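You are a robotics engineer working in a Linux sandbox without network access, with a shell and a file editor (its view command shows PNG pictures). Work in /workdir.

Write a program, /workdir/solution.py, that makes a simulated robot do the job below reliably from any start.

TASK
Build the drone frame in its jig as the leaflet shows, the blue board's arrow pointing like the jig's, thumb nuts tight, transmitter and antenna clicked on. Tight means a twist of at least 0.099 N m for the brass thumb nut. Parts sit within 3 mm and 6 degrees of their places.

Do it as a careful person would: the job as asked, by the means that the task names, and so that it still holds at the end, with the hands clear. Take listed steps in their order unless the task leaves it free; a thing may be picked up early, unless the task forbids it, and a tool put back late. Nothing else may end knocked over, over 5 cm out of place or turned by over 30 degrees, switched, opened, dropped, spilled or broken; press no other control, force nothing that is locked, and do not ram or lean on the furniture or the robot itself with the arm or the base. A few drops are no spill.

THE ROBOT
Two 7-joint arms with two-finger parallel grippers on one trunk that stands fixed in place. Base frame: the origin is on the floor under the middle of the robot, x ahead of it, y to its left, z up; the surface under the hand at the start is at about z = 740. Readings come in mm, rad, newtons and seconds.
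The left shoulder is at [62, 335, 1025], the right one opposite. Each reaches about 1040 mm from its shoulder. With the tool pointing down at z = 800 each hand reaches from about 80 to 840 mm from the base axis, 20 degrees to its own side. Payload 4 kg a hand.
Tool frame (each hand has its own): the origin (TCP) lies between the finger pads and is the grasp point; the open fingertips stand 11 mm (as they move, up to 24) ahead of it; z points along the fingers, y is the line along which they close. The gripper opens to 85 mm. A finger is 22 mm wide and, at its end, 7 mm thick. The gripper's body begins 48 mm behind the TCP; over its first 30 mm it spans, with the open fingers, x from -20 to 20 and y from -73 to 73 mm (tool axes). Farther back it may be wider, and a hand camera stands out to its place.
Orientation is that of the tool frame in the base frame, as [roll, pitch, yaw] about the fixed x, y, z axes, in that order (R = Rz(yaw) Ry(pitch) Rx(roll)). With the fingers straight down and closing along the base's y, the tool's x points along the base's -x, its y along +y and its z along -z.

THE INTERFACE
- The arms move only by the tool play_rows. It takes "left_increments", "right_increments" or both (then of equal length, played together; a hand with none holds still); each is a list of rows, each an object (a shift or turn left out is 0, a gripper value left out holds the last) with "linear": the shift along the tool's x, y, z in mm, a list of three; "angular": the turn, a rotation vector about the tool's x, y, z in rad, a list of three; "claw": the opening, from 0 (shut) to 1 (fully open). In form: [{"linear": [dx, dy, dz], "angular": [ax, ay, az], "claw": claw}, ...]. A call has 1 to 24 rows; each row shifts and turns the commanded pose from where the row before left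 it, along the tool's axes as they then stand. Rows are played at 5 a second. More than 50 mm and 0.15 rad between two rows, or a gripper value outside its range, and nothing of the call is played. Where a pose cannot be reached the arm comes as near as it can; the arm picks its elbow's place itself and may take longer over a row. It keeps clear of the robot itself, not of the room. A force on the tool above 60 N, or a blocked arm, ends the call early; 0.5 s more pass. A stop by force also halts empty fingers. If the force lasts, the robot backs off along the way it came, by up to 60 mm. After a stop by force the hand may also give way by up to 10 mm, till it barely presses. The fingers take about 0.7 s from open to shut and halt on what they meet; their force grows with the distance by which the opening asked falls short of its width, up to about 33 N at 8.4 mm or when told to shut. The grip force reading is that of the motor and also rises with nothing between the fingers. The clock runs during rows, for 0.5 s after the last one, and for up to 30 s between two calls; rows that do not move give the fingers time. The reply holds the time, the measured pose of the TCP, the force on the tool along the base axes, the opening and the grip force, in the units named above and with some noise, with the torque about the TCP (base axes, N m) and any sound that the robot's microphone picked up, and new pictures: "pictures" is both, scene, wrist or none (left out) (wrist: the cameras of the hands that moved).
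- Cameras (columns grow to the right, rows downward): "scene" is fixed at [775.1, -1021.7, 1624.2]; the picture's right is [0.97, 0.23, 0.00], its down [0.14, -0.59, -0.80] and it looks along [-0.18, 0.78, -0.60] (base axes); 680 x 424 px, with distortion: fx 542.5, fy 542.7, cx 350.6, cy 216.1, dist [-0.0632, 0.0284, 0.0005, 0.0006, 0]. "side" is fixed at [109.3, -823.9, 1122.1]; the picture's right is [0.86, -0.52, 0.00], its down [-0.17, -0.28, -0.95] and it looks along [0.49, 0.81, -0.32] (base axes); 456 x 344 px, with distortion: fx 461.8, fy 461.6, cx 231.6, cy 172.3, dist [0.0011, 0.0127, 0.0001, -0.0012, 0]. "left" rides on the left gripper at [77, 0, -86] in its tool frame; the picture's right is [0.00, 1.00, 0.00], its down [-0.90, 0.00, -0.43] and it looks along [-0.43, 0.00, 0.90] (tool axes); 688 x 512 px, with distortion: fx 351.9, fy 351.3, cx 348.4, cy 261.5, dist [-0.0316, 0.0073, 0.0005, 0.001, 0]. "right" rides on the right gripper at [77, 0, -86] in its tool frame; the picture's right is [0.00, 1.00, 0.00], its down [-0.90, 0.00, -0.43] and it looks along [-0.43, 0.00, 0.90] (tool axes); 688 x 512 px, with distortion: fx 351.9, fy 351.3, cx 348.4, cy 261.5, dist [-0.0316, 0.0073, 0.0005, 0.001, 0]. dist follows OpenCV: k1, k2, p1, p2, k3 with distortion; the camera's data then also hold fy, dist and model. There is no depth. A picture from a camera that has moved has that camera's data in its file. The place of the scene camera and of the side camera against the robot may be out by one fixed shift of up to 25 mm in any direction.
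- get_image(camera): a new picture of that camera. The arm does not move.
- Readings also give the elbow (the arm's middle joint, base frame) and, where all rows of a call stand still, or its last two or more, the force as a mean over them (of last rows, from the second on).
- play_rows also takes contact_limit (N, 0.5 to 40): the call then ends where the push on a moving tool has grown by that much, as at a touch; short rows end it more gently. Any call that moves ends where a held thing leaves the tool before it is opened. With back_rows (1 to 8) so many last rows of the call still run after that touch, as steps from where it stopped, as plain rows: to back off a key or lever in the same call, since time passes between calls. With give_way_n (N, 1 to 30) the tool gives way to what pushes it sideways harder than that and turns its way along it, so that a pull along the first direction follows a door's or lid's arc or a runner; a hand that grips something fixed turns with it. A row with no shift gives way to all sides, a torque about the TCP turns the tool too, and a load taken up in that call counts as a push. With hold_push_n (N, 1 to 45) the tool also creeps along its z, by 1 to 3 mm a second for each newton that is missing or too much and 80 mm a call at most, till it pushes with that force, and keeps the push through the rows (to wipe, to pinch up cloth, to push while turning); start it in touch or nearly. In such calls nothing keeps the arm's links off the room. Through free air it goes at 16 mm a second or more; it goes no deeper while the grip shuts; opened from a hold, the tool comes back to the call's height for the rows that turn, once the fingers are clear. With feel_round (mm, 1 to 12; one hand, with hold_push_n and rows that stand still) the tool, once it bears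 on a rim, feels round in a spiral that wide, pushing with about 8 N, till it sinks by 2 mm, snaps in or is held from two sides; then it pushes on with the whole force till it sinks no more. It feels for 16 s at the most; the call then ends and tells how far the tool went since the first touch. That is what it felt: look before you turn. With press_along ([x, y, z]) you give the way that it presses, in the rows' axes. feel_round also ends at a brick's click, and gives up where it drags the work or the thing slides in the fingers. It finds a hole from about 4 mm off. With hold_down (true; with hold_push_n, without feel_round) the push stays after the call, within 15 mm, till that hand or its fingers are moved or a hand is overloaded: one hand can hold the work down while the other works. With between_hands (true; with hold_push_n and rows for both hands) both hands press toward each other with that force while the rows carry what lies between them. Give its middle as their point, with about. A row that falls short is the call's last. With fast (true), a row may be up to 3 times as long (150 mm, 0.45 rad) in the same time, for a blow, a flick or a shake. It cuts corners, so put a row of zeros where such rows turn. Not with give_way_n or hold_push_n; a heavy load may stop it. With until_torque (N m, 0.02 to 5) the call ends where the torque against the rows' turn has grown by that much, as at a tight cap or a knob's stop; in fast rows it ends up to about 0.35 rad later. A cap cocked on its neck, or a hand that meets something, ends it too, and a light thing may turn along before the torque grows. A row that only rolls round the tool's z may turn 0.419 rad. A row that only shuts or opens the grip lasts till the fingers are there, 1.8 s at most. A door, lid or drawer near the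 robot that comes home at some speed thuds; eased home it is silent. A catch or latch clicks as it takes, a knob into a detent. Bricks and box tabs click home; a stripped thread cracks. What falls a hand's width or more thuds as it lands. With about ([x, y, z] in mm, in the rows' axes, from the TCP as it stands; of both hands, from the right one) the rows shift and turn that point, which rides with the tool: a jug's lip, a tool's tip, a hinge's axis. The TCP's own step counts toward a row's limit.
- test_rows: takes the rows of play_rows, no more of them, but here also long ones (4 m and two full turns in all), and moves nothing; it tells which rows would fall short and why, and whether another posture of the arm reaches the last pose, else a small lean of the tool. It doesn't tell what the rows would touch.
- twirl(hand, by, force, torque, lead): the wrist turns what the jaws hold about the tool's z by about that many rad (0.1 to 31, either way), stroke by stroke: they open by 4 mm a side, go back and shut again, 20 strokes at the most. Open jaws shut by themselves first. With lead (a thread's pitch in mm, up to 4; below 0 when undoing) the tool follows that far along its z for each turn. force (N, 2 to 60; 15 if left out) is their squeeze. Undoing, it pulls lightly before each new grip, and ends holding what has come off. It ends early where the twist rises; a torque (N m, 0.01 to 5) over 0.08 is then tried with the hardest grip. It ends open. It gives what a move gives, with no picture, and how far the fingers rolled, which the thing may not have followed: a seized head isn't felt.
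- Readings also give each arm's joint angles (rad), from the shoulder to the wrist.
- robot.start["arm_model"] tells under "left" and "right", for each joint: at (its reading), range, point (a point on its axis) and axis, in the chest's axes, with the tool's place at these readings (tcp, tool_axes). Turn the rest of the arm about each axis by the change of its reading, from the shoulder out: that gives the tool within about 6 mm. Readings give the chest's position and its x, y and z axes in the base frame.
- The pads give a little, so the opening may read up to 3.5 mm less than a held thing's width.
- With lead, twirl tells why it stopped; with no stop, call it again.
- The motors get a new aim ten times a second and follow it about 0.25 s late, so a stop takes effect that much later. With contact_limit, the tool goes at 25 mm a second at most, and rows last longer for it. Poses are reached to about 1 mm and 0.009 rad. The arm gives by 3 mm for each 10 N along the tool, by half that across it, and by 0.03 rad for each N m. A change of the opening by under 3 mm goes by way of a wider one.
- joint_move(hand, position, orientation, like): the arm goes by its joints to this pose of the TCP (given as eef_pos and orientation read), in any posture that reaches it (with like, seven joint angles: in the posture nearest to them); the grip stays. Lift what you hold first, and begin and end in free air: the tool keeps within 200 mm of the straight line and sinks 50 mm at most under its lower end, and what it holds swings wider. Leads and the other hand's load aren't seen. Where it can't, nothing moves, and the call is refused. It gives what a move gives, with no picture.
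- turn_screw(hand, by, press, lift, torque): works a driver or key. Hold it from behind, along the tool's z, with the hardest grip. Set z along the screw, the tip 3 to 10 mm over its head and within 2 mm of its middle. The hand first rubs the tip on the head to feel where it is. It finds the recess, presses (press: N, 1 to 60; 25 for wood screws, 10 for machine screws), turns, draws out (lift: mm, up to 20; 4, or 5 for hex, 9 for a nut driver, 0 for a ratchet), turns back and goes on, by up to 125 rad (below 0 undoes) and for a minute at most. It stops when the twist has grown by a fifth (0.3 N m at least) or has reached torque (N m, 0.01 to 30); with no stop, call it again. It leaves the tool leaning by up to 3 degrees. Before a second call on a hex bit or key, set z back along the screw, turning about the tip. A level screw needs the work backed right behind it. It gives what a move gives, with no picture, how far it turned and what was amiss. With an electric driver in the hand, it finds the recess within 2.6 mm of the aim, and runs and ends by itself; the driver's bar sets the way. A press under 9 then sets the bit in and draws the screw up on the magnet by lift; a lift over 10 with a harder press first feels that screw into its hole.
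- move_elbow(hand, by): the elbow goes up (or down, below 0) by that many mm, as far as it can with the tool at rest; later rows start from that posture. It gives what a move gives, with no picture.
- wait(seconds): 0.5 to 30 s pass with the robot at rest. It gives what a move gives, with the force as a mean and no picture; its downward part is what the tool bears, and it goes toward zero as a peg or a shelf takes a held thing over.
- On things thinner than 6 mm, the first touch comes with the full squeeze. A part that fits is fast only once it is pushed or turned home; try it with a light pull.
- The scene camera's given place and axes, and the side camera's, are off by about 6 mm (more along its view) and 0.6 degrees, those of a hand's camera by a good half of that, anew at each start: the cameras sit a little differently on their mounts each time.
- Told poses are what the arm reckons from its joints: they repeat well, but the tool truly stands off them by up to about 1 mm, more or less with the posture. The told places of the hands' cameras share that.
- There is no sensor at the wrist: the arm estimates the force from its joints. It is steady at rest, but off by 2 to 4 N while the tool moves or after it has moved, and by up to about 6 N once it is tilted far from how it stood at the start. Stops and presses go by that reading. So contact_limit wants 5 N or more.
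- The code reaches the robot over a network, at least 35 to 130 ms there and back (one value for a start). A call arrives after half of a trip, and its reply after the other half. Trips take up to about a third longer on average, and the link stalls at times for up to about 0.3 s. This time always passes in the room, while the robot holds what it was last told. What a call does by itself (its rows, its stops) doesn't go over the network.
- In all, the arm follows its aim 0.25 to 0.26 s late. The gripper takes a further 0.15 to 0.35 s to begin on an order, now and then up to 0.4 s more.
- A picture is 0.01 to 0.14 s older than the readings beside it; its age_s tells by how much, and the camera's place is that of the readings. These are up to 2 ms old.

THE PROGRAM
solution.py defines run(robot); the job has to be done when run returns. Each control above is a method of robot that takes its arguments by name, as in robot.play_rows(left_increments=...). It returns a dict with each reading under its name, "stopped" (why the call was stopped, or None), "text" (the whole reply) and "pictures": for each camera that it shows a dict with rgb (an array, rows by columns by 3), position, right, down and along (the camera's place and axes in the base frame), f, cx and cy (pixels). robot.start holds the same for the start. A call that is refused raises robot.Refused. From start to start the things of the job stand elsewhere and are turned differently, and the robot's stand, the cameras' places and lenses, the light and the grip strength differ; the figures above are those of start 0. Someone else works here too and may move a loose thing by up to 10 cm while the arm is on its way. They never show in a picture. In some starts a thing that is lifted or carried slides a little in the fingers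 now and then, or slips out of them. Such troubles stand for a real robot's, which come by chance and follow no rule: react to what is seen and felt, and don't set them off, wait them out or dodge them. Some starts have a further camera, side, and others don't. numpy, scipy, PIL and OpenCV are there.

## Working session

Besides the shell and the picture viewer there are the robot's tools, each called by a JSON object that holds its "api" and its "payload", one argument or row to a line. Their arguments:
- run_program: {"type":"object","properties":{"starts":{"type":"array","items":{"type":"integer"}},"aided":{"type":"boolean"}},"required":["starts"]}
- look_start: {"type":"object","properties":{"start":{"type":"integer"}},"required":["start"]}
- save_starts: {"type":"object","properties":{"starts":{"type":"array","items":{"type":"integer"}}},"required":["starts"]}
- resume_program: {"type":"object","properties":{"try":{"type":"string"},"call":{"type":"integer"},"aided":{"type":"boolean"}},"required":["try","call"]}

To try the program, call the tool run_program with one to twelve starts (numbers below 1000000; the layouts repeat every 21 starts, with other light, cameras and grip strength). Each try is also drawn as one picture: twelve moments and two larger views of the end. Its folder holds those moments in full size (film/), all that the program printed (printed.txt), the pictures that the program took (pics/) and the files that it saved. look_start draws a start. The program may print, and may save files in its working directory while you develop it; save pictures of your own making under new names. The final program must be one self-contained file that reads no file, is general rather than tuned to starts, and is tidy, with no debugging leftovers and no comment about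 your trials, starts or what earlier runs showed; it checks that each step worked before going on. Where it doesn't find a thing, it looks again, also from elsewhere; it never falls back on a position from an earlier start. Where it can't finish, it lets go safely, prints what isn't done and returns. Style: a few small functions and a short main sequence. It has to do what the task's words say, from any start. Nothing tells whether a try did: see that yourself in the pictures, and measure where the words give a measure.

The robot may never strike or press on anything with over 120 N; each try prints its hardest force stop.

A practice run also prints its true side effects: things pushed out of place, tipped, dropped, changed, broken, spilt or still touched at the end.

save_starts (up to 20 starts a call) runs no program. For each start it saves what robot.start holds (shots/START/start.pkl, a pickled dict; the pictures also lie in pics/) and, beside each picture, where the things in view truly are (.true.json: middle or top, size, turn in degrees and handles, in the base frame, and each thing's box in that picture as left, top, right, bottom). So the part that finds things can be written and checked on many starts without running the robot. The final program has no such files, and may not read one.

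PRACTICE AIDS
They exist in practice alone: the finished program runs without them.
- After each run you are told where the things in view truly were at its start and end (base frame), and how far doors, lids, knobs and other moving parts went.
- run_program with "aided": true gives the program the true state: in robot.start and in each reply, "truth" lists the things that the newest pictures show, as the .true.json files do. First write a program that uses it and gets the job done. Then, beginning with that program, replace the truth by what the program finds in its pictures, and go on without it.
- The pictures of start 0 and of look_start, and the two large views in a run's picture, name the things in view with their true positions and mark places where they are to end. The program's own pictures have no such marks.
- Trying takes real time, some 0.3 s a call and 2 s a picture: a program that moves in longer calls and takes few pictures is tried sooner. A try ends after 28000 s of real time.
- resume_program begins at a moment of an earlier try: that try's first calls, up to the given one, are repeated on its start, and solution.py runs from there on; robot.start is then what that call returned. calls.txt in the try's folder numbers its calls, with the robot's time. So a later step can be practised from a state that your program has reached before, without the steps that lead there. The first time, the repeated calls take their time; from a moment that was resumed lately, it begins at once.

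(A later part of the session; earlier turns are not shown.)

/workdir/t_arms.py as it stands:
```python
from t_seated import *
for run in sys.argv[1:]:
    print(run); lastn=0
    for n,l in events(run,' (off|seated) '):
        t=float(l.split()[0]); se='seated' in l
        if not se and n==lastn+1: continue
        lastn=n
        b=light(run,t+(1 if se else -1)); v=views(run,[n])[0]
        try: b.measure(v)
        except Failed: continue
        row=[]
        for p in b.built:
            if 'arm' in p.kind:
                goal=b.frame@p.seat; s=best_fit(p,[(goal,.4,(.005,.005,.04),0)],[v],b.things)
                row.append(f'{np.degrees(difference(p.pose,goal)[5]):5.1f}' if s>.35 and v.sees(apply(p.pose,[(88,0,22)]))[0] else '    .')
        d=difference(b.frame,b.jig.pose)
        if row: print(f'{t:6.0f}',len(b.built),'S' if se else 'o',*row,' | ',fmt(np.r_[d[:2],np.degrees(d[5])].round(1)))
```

```bash
cd /workdir; export OMP_NUM_THREADS=1; cat src/b_parts.py; cat src/e_hand.py
```

```text
# ---------------------------------------------------------------- the kit

TABLE = 740.0
BED = 24.0
STUD = np.array([42.0, 21.0])
PIN = 15.25
ENDS = ((1, 1), (-1, 1))


def motor_arm(paint):
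    return Shape([block("grey", 34, 0, 54, 6.29, 0, 5, 2), rod("hole", 0, 0, 2.1, 0, 5), rod("hole", -15, 0, 1.7, 0, 5),
                  rod("metal", 88.1, 0, 14.9, 0, 5), rod(paint, 88.1, 0, 13.85, 8.2, 20.7),
                  rod("orange", 88.1, 0, 11.8, 20.7, 20.8), rod("metal", 88.1, 0, 2.5, 20.8, 34),
                  block("black", 47, 0, 27, 2.95, 5, 5.9),
                  block("black", 28.05, 0, 4.1, 6.43, 0, 5.9), block("black", 58.1, 0, 4.1, 6.43, 0, 5.9)])


SHAPES = {
    "jig": Shape([block("white", 0, 0, 124.77, 112.28, 0, 9.2, 10.5), block("grey", 0, 0, 68, 17.82, 9.2, 23.8),
                  *mirrored(block("grey", 76.2, 0, 9.1, 33.2, 9.2, 23.8), ENDS),
                  *mirrored(block("grey", 83.2, 0, 2.77, 33.9, 9.2, 28.2), ENDS),
                  *mirrored(block("grey", 86.05, 0, 0.15, 34.13, 9.2, 29.9), ENDS),
                  *fourfold(block("grey", 76.2, 31.7, 9.1, 2.2, 9.2, 28.2)),
                  *fourfold(block("grey", 76.55, 33.98, 9.45, 0.15, 9.2, 29.9)),
                  *fourfold(rod("grey", 98.57, 88.41, 10.8, 9.2, 26.8))],
                 [arrow("orange", -85, 9.2, -29.9, 3.1, 29.8, 7.1, 20.2),
                  arrow("orange", 0, 9.2, 91.1, 107.6, 120.8, 3.5, 10.2)], step=3),
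    "finger pads": Shape([*mirrored(block("black", -0.8, 46.75, 9.8, 4.15, -24, 10.65)),
                          *mirrored(block(None, 0, 58, 7.5, 8, -30, 5)), *mirrored(block(None, 0, 56, 14, 15, -60, -22))],
                         step=1),
    "leaflet": Shape([block(None, 0, 150, 211, 150, -9, 0), block(None, 0, 150, 175, 150, -120, 0),
                      block("red", -164, 137, 9, 7, 0, 0.1), block("brass", -133, 84, 7, 7, 0, 0.1),
                      block("teal", 21, 61, 8, 5, 0, 0.1), block("teal", 143, 46, 8, 5, 0, 0.1)]),
    "bottom plate": Shape([block("black", 0, 0, 80.1, 29, 0, 3, 6), *fourfold(rod("metal", *STUD, 2, 3, 49.6)),
                           *fourfold(rod("metal", 32.36, 9.51, 1.35, 3, 6.8))]),
    "orange arm": motor_arm("orange metal"),
    "silver arm": motor_arm("metal"),
    "middle plate": Shape([block("grey", 0, 0, 79.1, 28.1, 0, 2, 5.4), *fourfold(rod("hole", *STUD, 2.1, 0, 2)),
                           *fourfold(rod("brass", PIN, PIN, 1.95, 2, 21.2)),
                           *mirrored(rod("faint", -66, 10, 1.44, 2, 8.1))]),
    "transmitter": Shape([block("metal", 0, 0, 13.1, 14.1, 0, 10, 2.45), rod("brass", -5, 0, 2.5, 10, 15.5),
                          *mirrored(rod("hole", 0, 10, 1.7, 0, 10))], step=1.5),
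    "red board": Shape([block("red", 0, 0, 20.6, 20.6, 0, 6.5, 4.35), *fourfold(rod("hole", PIN, PIN, 2.05, 0, 6.5))]),
    "blue board": Shape([block("blue", 0, 0, 19.46, 19.46, 3.1, 5, 3), block("metal", -16, 0, 3.54, 4.27, 5, 7),
                         *fourfold(rod("white", PIN, PIN, 3.8, 0, 7.5)), *fourfold(rod("hole", PIN, PIN, 2.2, 0, 7.5)),
                         *mirrored(block("white", 0, 16.5, 9, 3, 3.1, 7.7))],
                        [arrow("white", 0, 5.1, -6.24, 5.87, 16.08, 2.77, 7.74)]),
    "spacer": Shape([rod("purple", 0, 0, 5.25, 0, 30), rod("hole", 0, 0, 2.35, 0, 30)], step=1.2),
    "camera": Shape([*mirrored(rod("orange", 0, 21, 8.44, 0, 17.2)), *mirrored(rod("hole", 0, 21, 5.93, 0, 17.2)),
                     *mirrored(block("orange", 15.1, 13.6, 8.86, 2.8, 0, 17.2)), block("black", 13, 0, 8.7, 10.6, 0.5, 18.7),
                     block(None, 27.5, 0, 5, 6.5, 3.5, 16.5)], step=1.5),
    "top plate": Shape([block("grey", 0, 0, 52.1, 28.1, 0, 2, 5.4), block("teal", 0, 0, 25.85, 17.93, 2, 3.7, 0.5),
                        *fourfold(rod("hole", *STUD, 2.1, 0, 2))]),
    "nut": Shape([rod("brass", 0, 0, 7.55, 3, 10.9), rod("brass", 0, 0, 5.7, 0, 3), rod("hole", 0, 0, 2.35, 0, 10.9)],
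                 step=1.2),
    "antenna": Shape([rod("brass", 0, 0, 5.9, 0, 12.8), rod("black", 0, 0, 1.75, 12.8, 43.7),
                      rod("red", 0, 0, 7.6, 43.7, 56.3)], step=1.5, sharp=0.7),
}
# How many ways round a part fits its seat.
WAYS = {"bottom plate": 2, "top plate": 2, "red board": 4, "spacer": 16, "nut": 16, "antenna": 16}
ARMS = ("orange arm", "silver arm")
CLICKING = ("transmitter", "antenna")
FASTENED = (*CLICKING, "nut")


def ways_round(kind, seat):
    return [seat @ turn(Z * yaw) for yaw in np.linspace(0, 2 * np.pi, WAYS.get(kind, 1), endpoint=False)]


def fingertip(gap):
    """How far the fingertips stand ahead of the TCP."""
    return np.sqrt(57.5 ** 2 - (gap / 2 - 5.7) ** 2) - 32.9


@cache
def gripper(gap, whole=True):
    """The hand in the tool frame, or just as much of it as its own camera sees."""
    tip, inner = fingertip(gap), gap / 2
    pieces = [piece for half_x, near, far, low, high in (
        (11, inner, inner + 7.3, tip - 37.5, tip), (7.5, inner + 7, inner + 13, tip - 22, tip - 6.5),
        (8, inner + 7, inner + 17, tip - 38, tip - 22),
        (14, inner + 1, inner + 23, tip - 44, tip - 37), (15, inner + 3, inner + 32, tip - 56, tip - 44),
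        (20, inner + 4, min(inner + 42, 73), -60, tip - 52), (20, 0, 60, -100, -48))
        for piece in mirrored(block(None, 0, (near + far) / 2, half_x, (far - near) / 2, low, high))]
    body = [rod(None, 0, 0, 45, -260, -100), block(None, 68, 0, 31, 22, -165, -82), block(None, -43, 0, 12, 20, -120, -82)]
    return Shape(pieces + body * whole)


# ---------------------------------------------------------------- moving

DOWN = turn(X * np.pi)
CRUISE = TABLE + 130
UPPER_ARM, FOREARM, WRIST, REACH = 420.8, 314.4, 309.5, 724.0
POSTURE = [0, 0.5, 0, 1.5, 0, 1.1, 0]


def upright(position, yaw, lean=(0, 0, 0)):
    """A tool pose with the fingers down and the camera on the side that yaw points to, then leaned."""
    return pose(position, lean) @ turn(Z * yaw) @ DOWN


def attitude(tool):
    """The position, yaw and lean that make this tool pose."""
    lean = swing(-Z, tool[:3, 2])
    level = turn(-lean) @ tool
    return np.r_[tool[:3, 3], np.arctan2(level[1, 0], level[0, 0]), lean]


def raised(frame, by):
    return pose(Z * by) @ frame


class Hand:
    """One arm. Its aim is the pose it was last told, tool the pose it reads, hold the held part's pose in the tool."""

    def __init__(self, robot, side):
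        self.robot, self.side, self.heard = robot, side, ""
        self.held = self.hold = self.source = None
        self.note(robot.start)
        model = robot.start["arm_model"][side]
        self.shoulder = np.add(robot.start["chest position"], model["point"][1])
        self.sense = np.sign(model["axis"][6][2])
        self.aim, self.claw, self.fence, self.stuck = self.tool, 1.0, 720.0, False
        self.mount = inverse(self.tool) @ camera_pose(robot.start["pictures"][side])
        self.mounting = Guess(pose(), 1e-4, 1e-6)
        self.rest = upright((500, 1.5 * self.shoulder[1], TABLE + 200), 0)

    def note(self, reply):
        position, angles, self.gap, self.force, self.joints = (np.array(reply[f"{self.side}_{name}"])[()] for name in (
            "eef_pos", "orientation", "finger_gap", "wrist_force", "joint angles"))
        self.tool = pose(position, Rotation.from_euler("xyz", angles).as_rotvec())
        self.reply, self.heard = reply, self.heard + str(reply.get("heard", ""))
        if self.held:
            self.held.pose = self.tool @ self.hold

    def order(self, control, **arguments):
        try:
            self.note(getattr(self.robot, control)(**arguments))
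        except self.robot.Refused as refusal:
            self.aim = self.tool
            raise Failed(f"{control} was refused: {refusal}") from None

    def call(self, control, **arguments):
        self.order(control, hand=self.side, **arguments)
        trace("play", self, control, arguments)
        self.aim, self.claw = self.tool, min(self.gap / 85, 1.0) if control == "twirl" else self.claw

    def play(self, poses, **options):
        """Goes through the poses, one a row. Tells whether nothing stopped it."""
        for first in range(0, len(poses), 24):
            rows = []
            for goal in poses[first:first + 24]:
                step, self.aim = difference(inverse(self.aim) @ goal, pose()), goal
                rows.append({"linear": step[:3].round(4).tolist(), "angular": step[3:].round(6).tolist(),
                             "claw": self.claw})
            self.order("play_rows", **{f"{self.side}_increments": rows}, **options)
            trace("play", self, len(rows), options)
            if self.held and (self.gap < 85 * self.claw + 0.8 or "left the tool" in str(self.reply["stopped"])):
                part, self.held, self.aim = self.held, None, self.tool
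                raise Failed(f"the {part.kind} slipped out of the fingers")
            if self.reply["stopped"] or norm(difference(self.aim, self.tool) * (1, 1, 1, 200, 200, 200)) > 15:
                self.aim, self.stuck = self.tool, not self.reply["stopped"] and not options
                return False
        return True

    def line(self, goal, stride=45.0):
        step = difference(goal, self.aim)
        count = int(max(norm(step[:3]) / stride, norm(step[3:]) / 0.14)) + 1
        return [nudged(self.aim, step * (k + 1) / count) for k in range(count)]

    def move(self, goal, within=None):
        """Goes straight to the goal through free air; if asked, corrects until it is that near."""
        for _ in range(8 if within else 1):
            if not self.play(self.line(goal)):
                raise Failed(f"the {self.side} arm was stopped")
            self.aim = nudged(self.aim, difference(self.tool, self.aim) * np.repeat((0.55, 0.2), 3))
            if norm(difference(goal, self.tool)[:2]) < (within or 0):
                break

    def lower(self, by, limit=6, stride=2.0):
        """Goes down by so much, or until it touches. Tells how far it fell short."""
        goal, bottom = raised(self.aim, -by), self.tool[2, 3] - by
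        self.play(self.line(goal, max(stride, abs(by) / 22)) + [goal], contact_limit=limit)
        return self.tool[2, 3] - bottom

    def feel_in(self, push, width):
        """Rubs the held part round on what it rests on, until it sinks."""
        self.play([self.aim] * 2, hold_push_n=push, feel_round=width, press_along=(-self.aim[2, :3]).tolist())
        self.aim = self.tool

    def azimuth(self, point):
        return np.arctan2(point[1] - self.shoulder[1], point[0] - self.shoulder[0])

    def wrist(self, tools):
        return tools[..., :3, 3] - WRIST * tools[..., :3, 2] - self.shoulder

    def strain(self, tools):
        """How awkward these tool poses are for the arm with its elbow up; 99 or more where it cannot take them."""
        wrist, (x, y, z) = self.wrist(tools), np.moveaxis(tools[..., :3, :3], -1, 0)
        reach, side = norm(wrist), unit(np.cross(Z, wrist))
        along = np.clip((reach ** 2 + FOREARM ** 2 - UPPER_ARM ** 2) / (2 * reach * FOREARM), -1, 1)[..., None]
        forearm = along * unit(wrist) + np.sqrt(1 - along ** 2) * np.cross(side, unit(wrist))
        hinge = unit(np.cross(forearm, z))
        lean, twist, flex = angle(-Z, z), angle(side, hinge), angle(forearm, z)
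        roll = np.maximum(angle(hinge, -y), np.abs(np.arctan2((x * side).sum(-1), -(y * side).sum(-1))))
        own, other = norm(wrist[..., :2]), norm(wrist[..., :2] + (0, 2 * self.shoulder[1]))
        cramped = np.maximum(380 - np.minimum(own, other + 40), 0) / 100 + np.maximum(0.5 - flex, 0) / 0.3
        barred = (reach > REACH) | (reach < 245) | (other < 240) | (lean > 1.1) | (roll > 2.7) | (twist > 1.7) | (flex > 1.95)
        return 1.3 * lean ** 2 + twist ** 2 / 2 + (roll / 2.8) ** 4 + (1 + lean) * cramped ** 2 + 99 * barred

    def drawn_in(self, tool):
        """The pose, pulled toward the shoulder if it is out of reach."""
        wrist = self.wrist(tool)
        return pose(-unit(wrist * (1, 1, 0)) * max(norm(wrist) - REACH - 4, 0)) @ tool

    def travel(self, goal):
        """Goes up, over and down to the goal, this side of the fence, turning the way that the wrist can."""
        self.straighten()
        start, end = attitude(self.aim), attitude(goal)
        roll = self.sense * self.joints[6] - self.azimuth(end) + self.azimuth(start)
        end[3] = start[3] + wrapped(roll + end[3] - start[3]) - roll
        stops = np.array([start] * 3 + [end] * 3)
        stops[1:5, 2] = max(start[2], end[2])
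        if norm(end[:2] - start[:2]) > 12 or norm(end[3:] - start[3:]) > 0.12:
            hang = self.tool[2, 3] - self.held.skin[:, 2].min() if self.held else 0
            stops[1:5, 2] = max(stops[1, 2], CRUISE, CRUISE + hang - 38)
            stops[2:4, 0] = np.minimum(stops[2:4, 0], self.fence)
        poses = []
        for a, b in zip(stops, stops[1:]):
            spin = abs(b[3] - a[3]) + norm(b[4:] - a[4:])
            count = int(np.ceil(max(norm(b[:3] - a[:3]) / (28 if self.held else 45), spin / 0.145)))
            poses += [self.drawn_in(upright(p[:3], p[3], p[4:])) for p in np.linspace(a, b, count + 1)[1:]]
        if not self.play(poses):
            raise Failed(f"the {self.side} arm does not get there")
        self.aim = nudged(self.aim, difference(self.tool, self.aim) * np.repeat((0.7, 0.4), 3))

    def straighten(self):
        """Lifts an elbow that has drifted; an arm that is wound up or at its limits takes its resting posture."""
        if abs(self.joints[2]) > 0.75:
            with suppress(Failed):
                self.call("move_elbow", by=150)
        if self.stuck or not self.held and (np.abs(self.joints[:5:2]).max() > 2.1 or self.joints[5] < 0):
            clear = pose((min(self.fence - self.aim[0, 3], 0), 0, max(CRUISE + 100 - self.aim[2, 3], 0))) @ self.aim
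            self.play(self.line(raised(self.aim, 40)))
            self.play(self.line(self.drawn_in(clear)))
            self.stuck = False
            self.call("joint_move", position=(self.rest[:3, 3] + 40 * Z).tolist(), orientation=[np.pi, 0, 0], like=POSTURE)

    def retreat(self):
        """Loosens the fingers and rises."""
        if self.claw * 85 < self.gap - 1 or self.gap < 4:
            self.open(self.gap + 9)
        if self.aim[2, 3] < CRUISE - 1:
            self.play(self.line(self.drawn_in(raised(self.aim, CRUISE - self.aim[2, 3]))))

    def park(self):
        if norm(difference(self.rest, self.tool)) > 30:
            self.travel(self.rest)

    def open(self, gap, wait=True):
        self.claw, self.held = float(np.clip(gap / 85, 0, 1)), None
        self.play([self.aim] * 2 * wait)

    def look(self):
        self.play([self.aim])
        picture = self.robot.get_image(camera=self.side)["pictures"][self.side]
        trace("picture", self, picture)
        return View(self, picture)

    def look_at(self, point, away, yaw=0.0):
        """Takes a picture of a point from that far, leaning outward as much as the reach demands."""
        for lean in np.arange(0, 1, 0.1):
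            tool = upright((0, 0, 0), yaw, lean * unit(np.cross(point - self.shoulder, Z)))
            tool = pose(point - apply(tool, self.mount[:3, 3] + away * unit(Z - 0.2 * X))) @ tool
            if norm(self.wrist(tool)) < REACH - 30 and tool[0, 3] < self.fence + 0.5 * (tool[2, 3] - CRUISE - 40):
                break
        self.travel(raised(tool, max(CRUISE - tool[2, 3], 0)))
        return self.look()
```

```bash
cd /workdir; export OMP_NUM_THREADS=1; timeout 500 python t_arms.py 040_start192 | tail -16; ls runs/040_start192 | head -30; ls runs/040_start192/film
```

```text
   765 12 o  -0.3     .     .  -0.1  |  [0.7, 0.5, 0.2]
   783 13 S  -0.3   0.2     .     .  |  [0.7, 0.6, 0.2]
   806 13 o     .     .     .     .  |  [0.7, 0.6, 0.2]
   826 14 S  -0.4     .     .     .  |  [0.5, -0.1, 0.4]
   854 14 o  -0.4  -0.1     .     .  |  [0.2, -0.2, 0.7]
   864 15 S  -0.7  -0.4     .     .  |  [-0.0, -0.4, 1.0]
   883 15 o  -0.6     .  -0.2     .  |  [0.2, -0.4, 0.5]
  1098 16 S  -0.1   3.3   0.4   0.9  |  [-0.4, -0.4, -0.2]
  1124 16 o     .   3.4   0.7   1.1  |  [-0.2, -0.1, -0.2]
  1318 17 S  -0.5     .     .   1.5  |  [-0.4, 0.6, -0.3]
  1351 17 o     .     .     .   1.9  |  [-0.0, 0.7, -0.3]
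  1570 18 S     .     .     .   2.2  |  [0.2, -0.0, -0.1]
  1589 18 o  -0.5     .     .     .  |  [0.3, -0.3, -0.1]
  1789 19 S  -0.5   3.6     .   2.0  |  [-0.3, 0.5, 0.3]
  1843 19 o     .     .   0.9     .  |  [-0.2, 0.6, 0.3]
  1857 19 S     .   3.7   0.9   2.2  |  [-0.0, 0.5, 0.2]
calls.txt
film
film.png
log.txt
pics
printed.txt
s0121.1.pkl
s0178.5.pkl
s0204.5.pkl
s0234.5.pkl
s0269.1.pkl
s0315.7.pkl
s0356.7.pkl
s0398.2.pkl
s0447.7.pkl
s0489.6.pkl
s0504.9.pkl
s0543.2.pkl
s0574.7.pkl
s0604.6.pkl
s0637.4.pkl
s0673.5.pkl
s0708.5.pkl
s0744.0.pkl
s0782.8.pkl
s0826.0.pkl
s0864.0.pkl
s1098.2.pkl
s1317.8.pkl
s1570.1.pkl
00_0s.png
01_40s.png
02_95s.png
03_173s.png
04_242s.png
05_384s.png
06_531s.png
07_812s.png
08_997s.png
09_1214s.png
10_1567s.png
11_1862s.png
```

```bash
cd /workdir; cat lg; cat dev.py; V=1 W=330 ./lg 040_start192 883 1100 | cut -c1-420
```

```text
#!/usr/bin/env python
# lg RUN [t0 [t1]] ; env V=0 events only, 1 + notable plays, 2 all
import sys,os,re
a=float(sys.argv[2]) if len(sys.argv)>2 else 0; b=float(sys.argv[3]) if len(sys.argv)>3 else 1e9
V=int(os.environ.get('V',1)); W=int(os.environ.get('W',190)); G=os.environ.get('G')
import glob
for l in open(glob.glob(f'/workdir/runs/*{sys.argv[1]}')[-1]+'/log.txt' if '_' in sys.argv[1] else sorted(glob.glob(f'/workdir/runs/*_start{sys.argv[1]}'))[-1]+'/log.txt'):
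    w=l.split()
    try: t=float(w[0])
    except: continue
    if not a<=t<=b or w[1] in('candidate','found'): continue
    if G and not re.search(G,l): continue
    if w[1]=='.' and not G:
        notable='{' in l or 'stopped' in l
        if V<1 or (V<2 and not notable): continue
    if V<2 and not G and w[1] in('measured','plan'): continue
    if not os.environ.get('Q'): l=re.sub(r" q\[[^]]*\]","",l)
    if V<2: l=re.sub(r" e\([^)]*\)","",l)
    l=re.sub(r"stopped in row (\d+) \((left|right) hand\): the force on the tool changed.*tool got",r"TOUCH\1",l)
    l=l.replace("'contact_limit'","cl").replace("'hold_push_n'","hp").replace("'feel_round'","fr").replace('tool went since the first touch','went')
    print(re.sub(' +',' ',l.strip())[:W])


import pickle as _pk, time as _time, sys as _sys
_LOG = []
_N = [0, 0.0]
def _fmt(a):
    if isinstance(a, Thing):
        return f"<{a.kind} {_fmt(a.pose)}>"
    if isinstance(a, np.ndarray) and a.shape == (4, 4):
        if a[2, 2] < -0.2:
            t = attitude(a); return f"[{t[0]:.2f} {t[1]:.2f} {t[2]:.2f} y{np.degrees(t[3]):.1f} l{np.degrees(t[4]):.1f},{np.degrees(t[5]):.1f}]"
        l = swing(Z, a[:3, 2]); b = turn(-l) @ a
        return f"[{a[0,3]:.2f} {a[1,3]:.2f} {a[2,3]:.2f} y{np.degrees(np.arctan2(b[1,0],b[0,0])):.1f} t{np.degrees(l[0]):.1f},{np.degrees(l[1]):.1f}]"
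    if isinstance(a, np.ndarray) and a.shape == (6,):
        return "(" + " ".join(f"{v:.2f}" for v in np.r_[a[:3], np.degrees(a[3:])]) + ")"
    if isinstance(a, np.ndarray):
        return str(np.round(a, 2).tolist())
    if isinstance(a, (float, np.floating)):
        return f"{a:.2f}"
    if isinstance(a, (list, tuple)):
        return "[" + ", ".join(_fmt(v) for v in a) + "]"
    return str(a)
def trace(what, *args):
    if what == "play":
        h, n, o = args; r = h.reply; _N[1] = r["time"]
        extra = {k: v for k, v in r.items() if not k.startswith(("left_", "right_", "chest", "left joints allow", "right joints allow")) and k not in ("text", "time", "pictures", "truth", "stopped")}
        o = {k: v for k, v in o.items() if k != "press_along"}
        line = f"   . {h.side[0]} {n} {o or ''} {_fmt(h.tool)} e{_fmt(difference(h.tool, h.aim))} g{h.gap} F{h.force.tolist()} q{np.round(h.joints,1).tolist()} {r['stopped'] or ''} {extra or ''}"
    elif what == "picture":
        h, p = args; _N[0] += 1
        with open(f"v{_N[0]:03d}.pkl", "wb") as f:
            q = dict(p); q["rgb"] = cv2.imencode(".png", p["rgb"])[1]
            _pk.dump(dict(picture=q, side=h.side, gap=h.gap, tool=h.tool, mount=h.mount, mounting=h.mounting.pose, grey=getattr(h, 'grey', None)), f)
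        line = f"   # picture {_N[0]}"
    elif what == "step":
        b, kind = args; n = len(b.built)
        pack = lambda ts: [(t.kind, t.pose, t.seat) for t in ts]
        _pk.dump(dict(time=_N[1], pic=_N[0], home=b.home, **dict(zip(['origin'], _N[2:])), fixed=pack(b.fixed), built=pack(b.built), loose=pack(b.loose),
                      hands=[{k: getattr(h, k) for k in ("aim", "claw", "fence", "edge", "mount", "grey", "shoulder", "sense", "rest")} | dict(mounting=h.mounting.pose) for h in b.hands]), open(f"s{_N[1]:06.1f}.pkl", "wb"))
        import os, shutil
        if not os.path.exists(f"state{n:02d}.pkl"):
            shutil.copy(f"s{_N[1]:06.1f}.pkl", f"state{n:02d}.pkl")
        line = f"STEP {n} {kind} cpu {_time.process_time():.0f}"
    else:
        line = what + " " + " ".join(_fmt(a) for a in args)
    with open("log.txt", "a") as f:
        f.write(f"{_N[1]:7.1f} {line}\n")


def resume_bench(robot, run, n):
    import glob
    d = _pk.load(open(f"/workdir/runs/{run}/state{n:02d}.pkl" if isinstance(n, int) else [f for f in sorted(glob.glob(f"/workdir/runs/{run}/s[0-9]*.pkl")) if float(f[-10:-4]) <= n][-1], "rb")); b = Bench.__new__(Bench); b.hands = []
    for side, s in zip(("left", "right"), d["hands"]):
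        h = Hand.__new__(Hand); h.edge = 690 if side == "left" else 440; h.__dict__.update(s); h.robot, h.side, h.held, h.hold, h.heard, h.stuck, h.posture = robot, side, None, None, "", False, np.array([0, .4, 0, 1.4, 0, 1.4, 0])
        h.mounting = Guess(s["mounting"], 1e-4, 1e-6); b.hands.append(h)
        if robot:
            h.note(robot.start if "left_eef_pos" in robot.start else robot.wait(seconds=0.5)); h.aim = h.tool
    def thing(k, p, seat):
        t = Thing(k, p); t.seat = seat; return t
    b.fixed, b.built, b.loose = ([thing(*a) for a in d[k]] for k in ("fixed", "built", "loose"))
    b.jig, b.home, b.views, b.astray, b.tried = b.fixed[0], d["home"], [], [], []
    _N[2:] = [d.get("origin", run)]
    b.surveyed = [thing(*a) for a in _pk.load(open(f"/workdir/runs/{_N[2]}/state00.pkl", "rb"))["loose"]]
    for i in [*range(1, 10), *range(13, 22)] if _N[2] < '039' else range(1, 19):
        v = _pk.load(open(f"/workdir/runs/{_N[2]}/v{i:03d}.pkl", "rb")); p = v["picture"]; p["rgb"] = cv2.imdecode(p["rgb"], 1)
        h = b.hands[v["side"] == "right"]; g = getattr(h, "gap", 85), getattr(h, "tool", h.aim); h.gap, h.tool = v["gap"], v.get("tool", camera_pose(p) @ inverse(h.mount)); b.views.append(View(h, p)); h.gap, h.tool = g
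    return b
884.9 # picture 127
884.9 fits [0.64, 0.61]
884.9 held (-0.07 -0.05 0.11 0.13 0.01 -0.00) 0.60
884.9 off (0.23 0.58 0.31 -0.01 0.24 -0.14)
894.2 . l 6 {cl: 8} [612.00 57.60 844.10 y-21.9 l-0.3,1.3] g14.8 F[0.2, -0.6, 4.0] TOUCH6"}
894.2 short nut 3.00 (-0.33 0.16 -3.00 0.32 -0.19 -0.13)
908.0 . l 2 {hp: 9, fr: 3} [612.90 57.40 839.40 y-21.6 l0.3,1.0] g14.8 F[-5.1, 0.6, 2.9] stopped in row 2 (left hand): it sank and bears again, or is held from two sides; the commanded pose is now the measured one {'the left went': [0.9, -0.1, -4.8], 'stopped in row 2 (left hand)': 'it sank and bears again, or is held from two s
910.0 . l 3 {cl: 8} [612.30 57.50 839.40 y-22.1 l0.1,0.8] g14.8 F[-4.9, 1.2, 3.5]
910.0 short nut -1.71 (-0.87 0.08 1.71 -0.00 0.25 0.11)
917.8 . l twirl {'by': 2, 'lead': 0.7} [613.10 56.70 837.30 y-136.4 l-0.1,1.2] g22.8 F[-0.1, 1.4, 1.8] {'fingers rolled': 2.007, 'strokes': 2}
996.6 . l twirl {'by': 31, 'lead': 0.7, 'torque': 0.14850000000000002} [609.80 58.70 836.90 y153.0 l-0.2,-0.2] g22.8 F[-0.3, 1.2, 2.1] {'fingers rolled': 16.93, 'strokes': 6}
996.6 twirled
1068.1 . l twirl {'by': 31, 'lead': 0.7, 'torque': 0.14850000000000002} [609.40 58.90 836.70 y152.9 l-0.4,0.1] g22.8 F[-1.8, -0.2, 1.1] {'fingers rolled': 15.708, 'strokes': 6}
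1068.1 twirled
1095.0 . l twirl {'by': 31, 'lead': 0.7, 'torque': 0.14850000000000002} [609.20 57.80 835.30 y-174.2 l-0.2,-0.0] g22.8 F[-0.9, 0.6, 1.3] the twist at the wrist rose to the torque asked for {'fingers rolled': 2.74, 'strokes': 3}
1095.0 twirled the twist at the wrist rose to the torque asked for
1098.2 # picture 128
1098.2 fits [0.72, 0.66]
1098.2 seated nut (-0.02 -0.09 -0.01 0.15 -0.52 0.00) 0.67
1098.2 fastened True
1098.2 STEP 16 nut cpu 116
```

View /workdir/runs/040_start192/film.png

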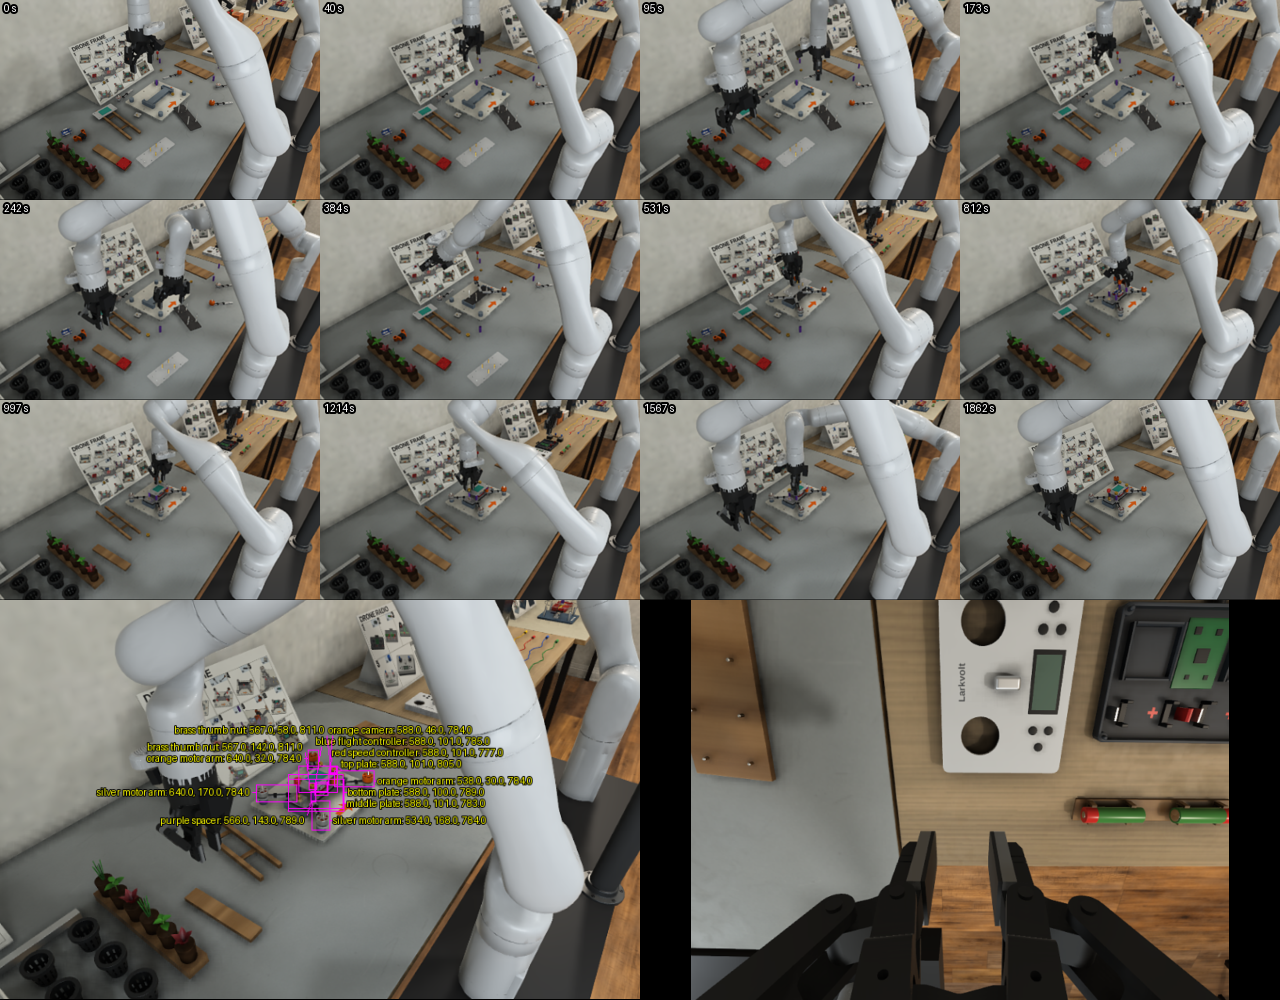

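```bash
cd /workdir; export OMP_NUM_THREADS=1; (timeout 550 python t_arms.py 040_start198 040_start202 040_start189 040_start193 > /tmp/a1.txt &  timeout 550 python t_arms.py 040_start195 040_start197 040_start200 040_start203 040_start204 > /tmp/a2.txt; wait); cat /tmp/a1.txt /tmp/a2.txt | awk '/start/ || ($2>=15)' | cut -c1-70
```

```text
040_start198
   808 15 S  -1.2  -0.4     .     .  |  [0.4, 0.3, 0.3]
   829 15 o  -1.5     .  -0.9     .  |  [0.3, 0.2, 0.3]
  1039 16 S  -2.2   4.0  -1.3     .  |  [0.1, -0.5, -0.1]
  1060 16 o     .   3.8  -1.2   1.3  |  [0.2, -0.3, -0.0]
  1250 17 S     .     .  -1.3     .  |  [-0.1, 0.5, -0.3]
  1275 17 o     .   3.7  -1.2     .  |  [0.1, 0.5, -0.3]
  1478 18 S     .   3.6  -1.1     .  |  [-0.2, -0.0, -0.2]
  1502 18 o  -2.4     .     .     .  |  [-0.0, -0.1, -0.3]
  1689 19 S  -2.5   3.4     .     .  |  [-0.3, 0.1, 0.0]
  1740 19 o     .     .  -1.1     .  |  [-0.2, 0.2, -0.1]
  1751 19 S     .   3.6  -1.0   1.2  |  [-0.0, 0.3, -0.2]
040_start202
   765 15 S   0.2   0.4     .     .  |  [0.6, 0.3, 0.0]
   792 15 o  -0.1     .     .   0.5  |  [0.3, 0.3, -0.1]
   992 16 S  -0.3     .   0.2   1.1  |  [0.0, -0.5, 0.2]
  1050 16 o     .   1.6   0.3   1.1  |  [-0.1, -0.3, 0.1]
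  1247 17 S     .     .   0.5     .  |  [-0.1, -0.5, 0.1]
  1272 17 o     .     .     .   1.7  |  [-0.2, -0.4, 0.1]
  1475 18 S  -0.2     .     .   1.8  |  [-0.1, 0.4, 0.2]
  1497 18 o  -0.3     .     .   1.5  |  [0.1, 0.2, 0.4]
  1698 19 S  -0.1     .     .   1.6  |  [0.5, -0.6, 0.3]
  1724 19 o     .     .   0.5     .  |  [0.4, -0.4, 0.2]
  1738 19 S     .   1.9   0.6   1.6  |  [0.5, -0.3, 0.1]
040_start189
   794 15 S     .     .     .     .  |  [0.0, 0.2, 0.1]
   810 15 o  -0.3     .   0.3     .  |  [0.1, 0.1, 0.1]
  1006 16 S     .   0.7   0.3     .  |  [-0.3, 0.2, -0.1]
  1030 16 o     .   0.6   0.4   0.9  |  [-0.1, 0.4, -0.1]
  1218 17 S  -0.8     .     .   1.0  |  [-0.6, 0.4, 0.1]
  1239 17 o     .   0.7   0.6     .  |  [-0.3, 0.5, 0.1]
  1437 18 S     .   0.9     .   1.1  |  [-0.3, 0.1, 0.1]
  1465 18 o  -0.8     .     .     .  |  [-0.2, -0.1, 0.1]
  1666 19 S  -0.8     .     .   1.4  |  [-0.3, -0.5, 0.2]
  1722 19 o     .     .   0.8     .  |  [-0.3, -0.4, 0.2]
  1737 19 S     .   0.9   0.9   1.4  |  [-0.1, -0.1, 0.1]
040_start193
   710 15 S     .     .     .     .  |  [0.7, 0.1, 0.3]
   735 15 o  -0.2  -0.3     .   0.1  |  [0.4, 0.0, 0.2]
   936 16 S  -0.2     .   0.5     .  |  [0.0, -0.5, 0.3]
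   953 16 o     .     .   0.5     .  |  [-0.1, -0.3, 0.3]
  1153 17 S  -0.1     .   0.6     .  |  [0.0, -0.1, 0.4]
  1174 17 o     .     .     .   0.6  |  [0.2, -0.0, 0.4]
  1366 18 S     .     .     .   0.9  |  [-0.2, -0.2, -0.1]
  1416 18 o  -0.2     .     .   0.8  |  [0.0, -0.3, 0.0]
  1617 19 S     .   0.3     .     .  |  [0.1, -0.6, -0.1]
  1640 19 o     .     .   0.5     .  |  [0.1, -0.3, -0.1]
  1656 19 S     .   0.5   0.7   1.0  |  [0.2, -0.2, -0.2]
040_start195
   787 15 S  -0.2  -0.0     .     .  |  [0.8, -0.7, -0.1]
   815 15 o  -0.5   0.2     .  -0.1  |  [0.6, -0.4, -0.1]
  1016 16 S  -0.9     .   0.3     .  |  [-0.3, 0.1, 0.0]
  1037 16 o     .     .   0.2     .  |  [-0.4, 0.4, 0.1]
  1234 17 S  -0.9   1.4   0.2   0.9  |  [0.1, -0.0, 0.3]
  1299 17 o     .     .     .   1.1  |  [0.2, 0.2, 0.3]
  1502 18 S     .     .     .   1.3  |  [0.1, 0.3, 0.4]
  1524 18 o  -0.8     .     .   1.3  |  [0.1, 0.0, 0.4]
  1731 19 S  -0.9     .     .   1.3  |  [-0.2, 0.4, -0.1]
  1751 19 o     .     .   0.1     .  |  [-0.1, 0.6, -0.2]
  1766 19 S     .     .   0.1     .  |  [-0.1, 0.6, -0.3]
040_start197
   850 15 S     .     .     .     .  |  [-0.3, -0.6, -0.0]
   871 15 o   0.3     .     .     .  |  [-0.2, -0.5, 0.1]
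  1071 16 S   1.1   0.7     .  -0.1  |  [0.2, -0.3, -0.5]
  1130 16 o     .   0.3   0.0  -0.8  |  [0.1, -0.1, -0.1]
  1330 17 S     .   0.6   0.1  -0.4  |  [-0.1, -0.0, 0.4]
  1350 17 o     .   0.6  -0.1     .  |  [-0.1, 0.0, 0.4]
  1557 18 S   0.7   0.8     .  -0.4  |  [-0.3, 0.4, 0.1]
  1582 18 o   0.6     .     .     .  |  [-0.0, 0.3, 0.1]
  1790 19 S   0.5   0.5     .  -0.3  |  [-0.3, -0.1, 0.3]
  1816 19 o     .     .  -0.1     .  |  [-0.2, -0.0, 0.3]
  1831 19 S     .   0.7   0.0  -0.3  |  [0.1, -0.2, 0.2]
040_start200
   792 15 S   0.7  -1.3     .     .  |  [-0.1, -0.7, 0.1]
   814 15 o   0.3     .   0.1     .  |  [0.1, -0.6, 0.1]
  1014 16 S   1.3     .   0.1     .  |  [0.2, -0.5, 0.0]
  1034 16 o     .  -0.3   0.2  -0.1  |  [0.3, -0.3, -0.0]
  1229 17 S   0.7     .     .  -0.5  |  [-0.1, 0.4, -0.2]
  1283 17 o     .     .     .  -0.4  |  [0.1, 0.4, -0.2]
  1480 18 S     .     .     .  -0.3  |  [0.3, 0.5, 0.3]
  1626 18 o   0.8     .     .  -0.4  |  [0.3, 0.3, 0.3]
  1828 19 S   0.8  -0.4     .  -0.4  |  [-0.4, 0.3, 0.2]
  1877 19 o     .     .   0.4     .  |  [-0.3, 0.5, 0.2]
  1887 19 S     .  -0.3   0.5  -0.2  |  [-0.1, 0.6, 0.0]
040_start203
   959 15 S     .     .     .     .  |  [0.6, -0.7, -0.1]
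   982 15 o  -0.1     .   0.4     .  |  [0.1, -0.6, -0.0]
  1178 16 S   0.2  -0.8   0.5     .  |  [0.3, -0.5, 0.1]
  1236 16 o     .  -0.7   0.4  -0.2  |  [0.1, -0.3, 0.2]
  1431 17 S     .     .   0.5   0.1  |  [-0.1, -0.4, -0.2]
  1454 17 o     .     .     .   0.1  |  [-0.3, -0.0, -0.1]
  1657 18 S  -0.0     .     .   0.1  |  [0.1, -0.3, -0.2]
  1679 18 o  -0.1     .     .  -0.1  |  [0.1, -0.5, -0.1]
  1878 19 S  -0.1  -0.9     .   0.1  |  [-0.4, 0.1, 0.3]
  1928 19 o     .     .   0.6     .  |  [-0.2, 0.3, 0.2]
  1942 19 S     .  -0.8   0.7   0.2  |  [0.4, 0.2, -0.0]
040_start204
   784 15 S   1.0   0.0     .     .  |  [-0.5, 0.5, -0.2]
   804 15 o   0.7     .   0.2     .  |  [-0.1, 0.3, -0.2]
  1005 16 S   0.8   0.8   1.2   0.5  |  [0.1, 0.5, -0.6]
  1064 16 o     .   1.0   1.1   0.7  |  [0.1, 0.7, -0.5]
  1266 17 S     .     .   1.1     .  |  [0.2, 0.7, 0.1]
  1289 17 o     .     .     .   0.9  |  [0.1, 0.8, 0.0]
  1492 18 S     .     .     .   0.9  |  [0.0, 0.7, 0.2]
  1513 18 o   0.6     .     .   0.8  |  [0.0, 0.5, 0.2]
  1714 19 S   0.5   1.0     .   0.8  |  [-0.5, 0.6, -0.0]
  1774 19 o     .     .   1.0     .  |  [-0.3, 0.7, -0.1]
  1789 19 S     .   1.2   1.0   0.9  |  [0.3, 0.5, -0.3]
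```

```bash
cd /workdir; for s in 192 198 202 189 193; do echo == $s; G="'by': 2,|hp|feel_round|short nut" ./lg 040_start$s 700 2000 | grep -v "short" | sed 's/stopped in row.*//; s/{.fingers.*//' | cut -c1-150; done
```

```text
== 192
820.8 . l 2 {hp: 9, fr: 3} [587.50 59.60 796.60 y81.2 l-10.0,1.2] g58.0 F[-1.0, -0.5, 3.5] 
908.0 . l 2 {hp: 9, fr: 3} [612.90 57.40 839.40 y-21.6 l0.3,1.0] g14.8 F[-5.1, 0.6, 2.9] 
917.8 . l twirl {'by': 2, 'lead': 0.7} [613.10 56.70 837.30 y-136.4 l-0.1,1.2] g22.8 F[-0.1, 1.4, 1.8] 
1141.2 . l twirl {'by': 2, 'lead': 0.7} [610.00 141.70 835.20 y-137.3 l0.1,-0.0] g24.9 F[0.1, -0.3, 1.1] 
1373.2 . r 2 {hp: 9, fr: 3} [566.60 142.30 836.20 y44.5 l-0.1,0.6] g16.0 F[0.2, -2.1, 0.8] 
1383.0 . r twirl {'by': 2, 'lead': 0.7} [567.50 144.20 834.60 y-69.8 l-0.2,-0.2] g24.9 F[-0.8, -0.3, 1.2] 
1603.0 . r twirl {'by': 2, 'lead': 0.7} [567.20 58.00 834.30 y-69.8 l-0.2,0.2] g24.9 F[-1.6, 0.5, -0.7] 
== 198
758.5 . l 2 {hp: 9, fr: 3} [587.00 53.10 802.40 y89.8 l22.7,0.1] g58.8 F[-0.9, -0.2, -0.2] 
853.8 . l 2 {hp: 9, fr: 3} [610.40 58.60 836.80 y-21.8 l-0.6,-0.1] g14.8 F[-2.5, -3.0, 6.6] {'the left went': [0.3, 0.6, -1.0]}
863.8 . l twirl {'by': 2, 'lead': 0.7} [612.90 61.30 833.00 y-137.4 l0.2,0.1] g23.2 F[-1.4, -1.4, 5.9] 
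1073.9 . l twirl {'by': 2, 'lead': 0.7} [610.80 141.50 837.10 y-137.2 l-0.0,0.1] g23.2 F[-0.3, -0.8, 1.8] 
1294.4 . l twirl {'by': 2, 'lead': 0.7} [568.10 141.70 836.40 y-137.3 l-0.7,0.1] g24.8 F[-1.5, 0.2, 0.2] 
1515.9 . r twirl {'by': 2, 'lead': 0.7} [567.50 58.50 833.30 y-69.9 l-0.1,0.0] g24.8 F[0.2, -3.3, 2.1] 
== 202
720.5 . r 2 {hp: 9, fr: 3} [638.10 8.50 796.60 y90.0 l-0.1,-0.1] g58.7 F[-1.5, 0.0, -0.2] 
811.1 . r twirl {'by': 2, 'lead': 0.7} [659.60 8.80 835.00 y-91.8 l0.1,0.4] g24.9 F[0.1, -0.1, 0.7] 
1063.1 . l twirl {'by': 2, 'lead': 0.7} [658.00 91.20 833.80 y-136.7 l0.4,0.7] g23.2 F[0.0, 1.8, -2.1] 
1289.0 . r twirl {'by': 2, 'lead': 0.7} [617.90 93.40 839.60 y-69.5 l-0.2,0.2] g24.9 F[-0.9, -0.1, -1.2] 
1511.4 . r twirl {'by': 2, 'lead': 0.7} [617.40 8.40 834.30 y-91.9 l0.2,-0.1] g24.9 F[-1.1, -0.1, 0.1] 
== 189
829.1 . l twirl {'by': 2, 'lead': 0.7} [609.50 58.00 834.70 y-136.9 l-0.2,-0.1] g23.3 F[1.9, 1.1, -0.5] 
1044.3 . l twirl {'by': 2, 'lead': 0.7} [608.20 142.30 834.60 y-137.1 l0.4,0.1] g23.3 F[1.0, 0.6, 0.3] 
1258.0 . l twirl {'by': 2, 'lead': 0.7} [566.60 142.20 834.80 y-137.1 l-0.2,0.1] g25.2 F[2.5, -0.9, -1.0] 
1483.2 . r twirl {'by': 2, 'lead': 0.7} [567.20 58.00 833.60 y-69.1 l0.2,0.2] g23.3 F[-0.6, 1.5, -0.2] 
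== 193
754.0 . r twirl {'by': 2, 'lead': 0.7} [610.30 -92.30 835.00 y-92.3 l-0.2,0.3] g23.1 F[-0.1, -0.8, -2.3] 
966.5 . r twirl {'by': 2, 'lead': 0.7} [609.00 -8.60 834.10 y-91.7 l0.2,0.3] g24.9 F[-0.8, -0.6, -1.3] 
1192.2 . r twirl {'by': 2, 'lead': 0.7} [567.70 -8.40 834.40 y-91.7 l0.4,-0.0] g24.9 F[-0.5, 1.8, -0.6] 
1434.0 . r twirl {'by': 2, 'lead': 0.7} [567.90 -92.00 835.30 y-92.4 l-0.2,0.4] g23.1 F[-0.8, 0.7, -2.2] 
```

```bash
cd /workdir; grep -h -A16 "^def tighten" src_016/*.py; grep -h -B1 -A3 "twirl" runs/01[2-5]*/log.txt | grep -E "twirl|short" | cut -c1-260 | sed 's/ q\[[^]]*\]//; s/ e([^)]*)//' | head -30; V=2 ./lg 040_start198 829 870 | cut -c1-170
```

```text
829.4 . l 1 [610.00 58.90 852.40 y-22.0 l-0.0,-0.1] e(0.00 0.02 0.23 -0.00 -0.01 0.11) g14.8 F[-1.1, -1.1, 0.0]
829.4 # picture 107
829.4 measured <jig [589.42 99.76 741.88 y-89.9 t-0.2,-0.1]> (0.28 0.18 -0.04 0.02 0.01 0.30)
829.4 fits [0.68, 0.67]
829.4 held (-0.25 -0.01 0.07 0.03 0.08 0.00) 0.64
829.4 off (0.37 -0.47 -7.28 -0.15 0.02 -0.20)
831.2 . l 1 [610.20 58.70 845.20 y-22.0 l-0.0,-0.1] e(-0.18 0.19 0.08 0.15 -0.10 0.14) g14.8 F[-0.7, -0.2, -0.6]
832.1 . l 1 [610.00 58.80 844.80 y-22.0 l-0.0,-0.1] e(-0.28 0.19 -0.36 0.12 -0.08 0.11) g14.8 F[-0.7, 0.4, -0.6]
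832.1 # picture 108
832.1 measured <jig [589.42 99.75 741.75 y-90.0 t-0.2,-0.1]> (0.21 0.20 -0.04 0.02 0.01 0.28)
832.1 fits [0.68, 0.67]
832.1 held (-0.07 -0.03 0.11 0.05 0.07 -0.00) 0.64
832.1 off (0.31 -0.42 0.30 -0.16 0.10 -0.22)
833.5 . l 1 [610.00 58.80 844.70 y-22.0 l-0.0,-0.1] e(-0.36 0.34 -0.40 0.17 -0.18 0.19) g14.8 F[-0.8, 0.5, -0.7]
834.4 . l 1 [610.40 58.30 844.40 y-22.4 l-0.1,0.2] e(0.04 -0.16 -0.70 0.03 0.12 -0.21) g14.8 F[-1.1, 0.7, -0.8]
836.2 . l 5 {cl: 8} [610.50 57.60 841.90 y-22.5 l-0.1,0.2] e(0.12 -0.77 4.78 0.03 0.10 -0.29) g14.8 F[-2.3, 0.6, 0.7] TOUCH5"}
836.2 short nut 3.10 (-0.08 0.85 -3.10 -0.03 -0.12 0.33)
853.8 . l 2 {hp: 9, fr: 3} [610.40 58.60 836.80 y-21.8 l-0.6,-0.1] e(-0.10 1.00 -5.10 -0.42 -0.26 0.74) g14.8 F[-2.5, -3.0, 6.6] {'the left went': [0.3, 0.6, -1.0]}
854.8 . l 1 [610.30 58.60 836.80 y-23.0 l-0.5,-0.1] e(-0.06 0.14 -0.50 -0.28 -0.18 -0.84) g14.8 F[-2.8, -4.5, 7.9]
856.0 . l 3 {cl: 8} [610.40 58.60 836.80 y-23.0 l-0.5,-0.1] e(0.07 0.06 1.77 -0.22 -0.14 -0.68) g14.8 F[-4.2, -3.4, 10.9]
856.0 short nut -2.00 (-0.12 -0.00 2.00 0.28 0.18 0.84)
863.8 . l twirl {'by': 2, 'lead': 0.7} [612.90 61.30 833.00 y-137.4 l0.2,0.1] e(2.57 2.76 -2.03 0.08 -0.01 -115.04) g23.2 F[-1.4, -1.4, 5.9] {'fingers rolled': 2.007, 'st
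864.6 . l 1 [610.30 59.80 834.80 y-137.4 l0.2,0.1] e(-0.37 1.46 -4.42 0.15 0.14 0.00) g23.2 F[0.1, 0.6, 0.5]
865.5 . l 1 [610.50 58.60 837.20 y-137.4 l0.2,0.1] e(-0.17 0.26 -2.02 0.15 0.14 0.00) g23.2 F[1.1, 0.6, 0.7]
```

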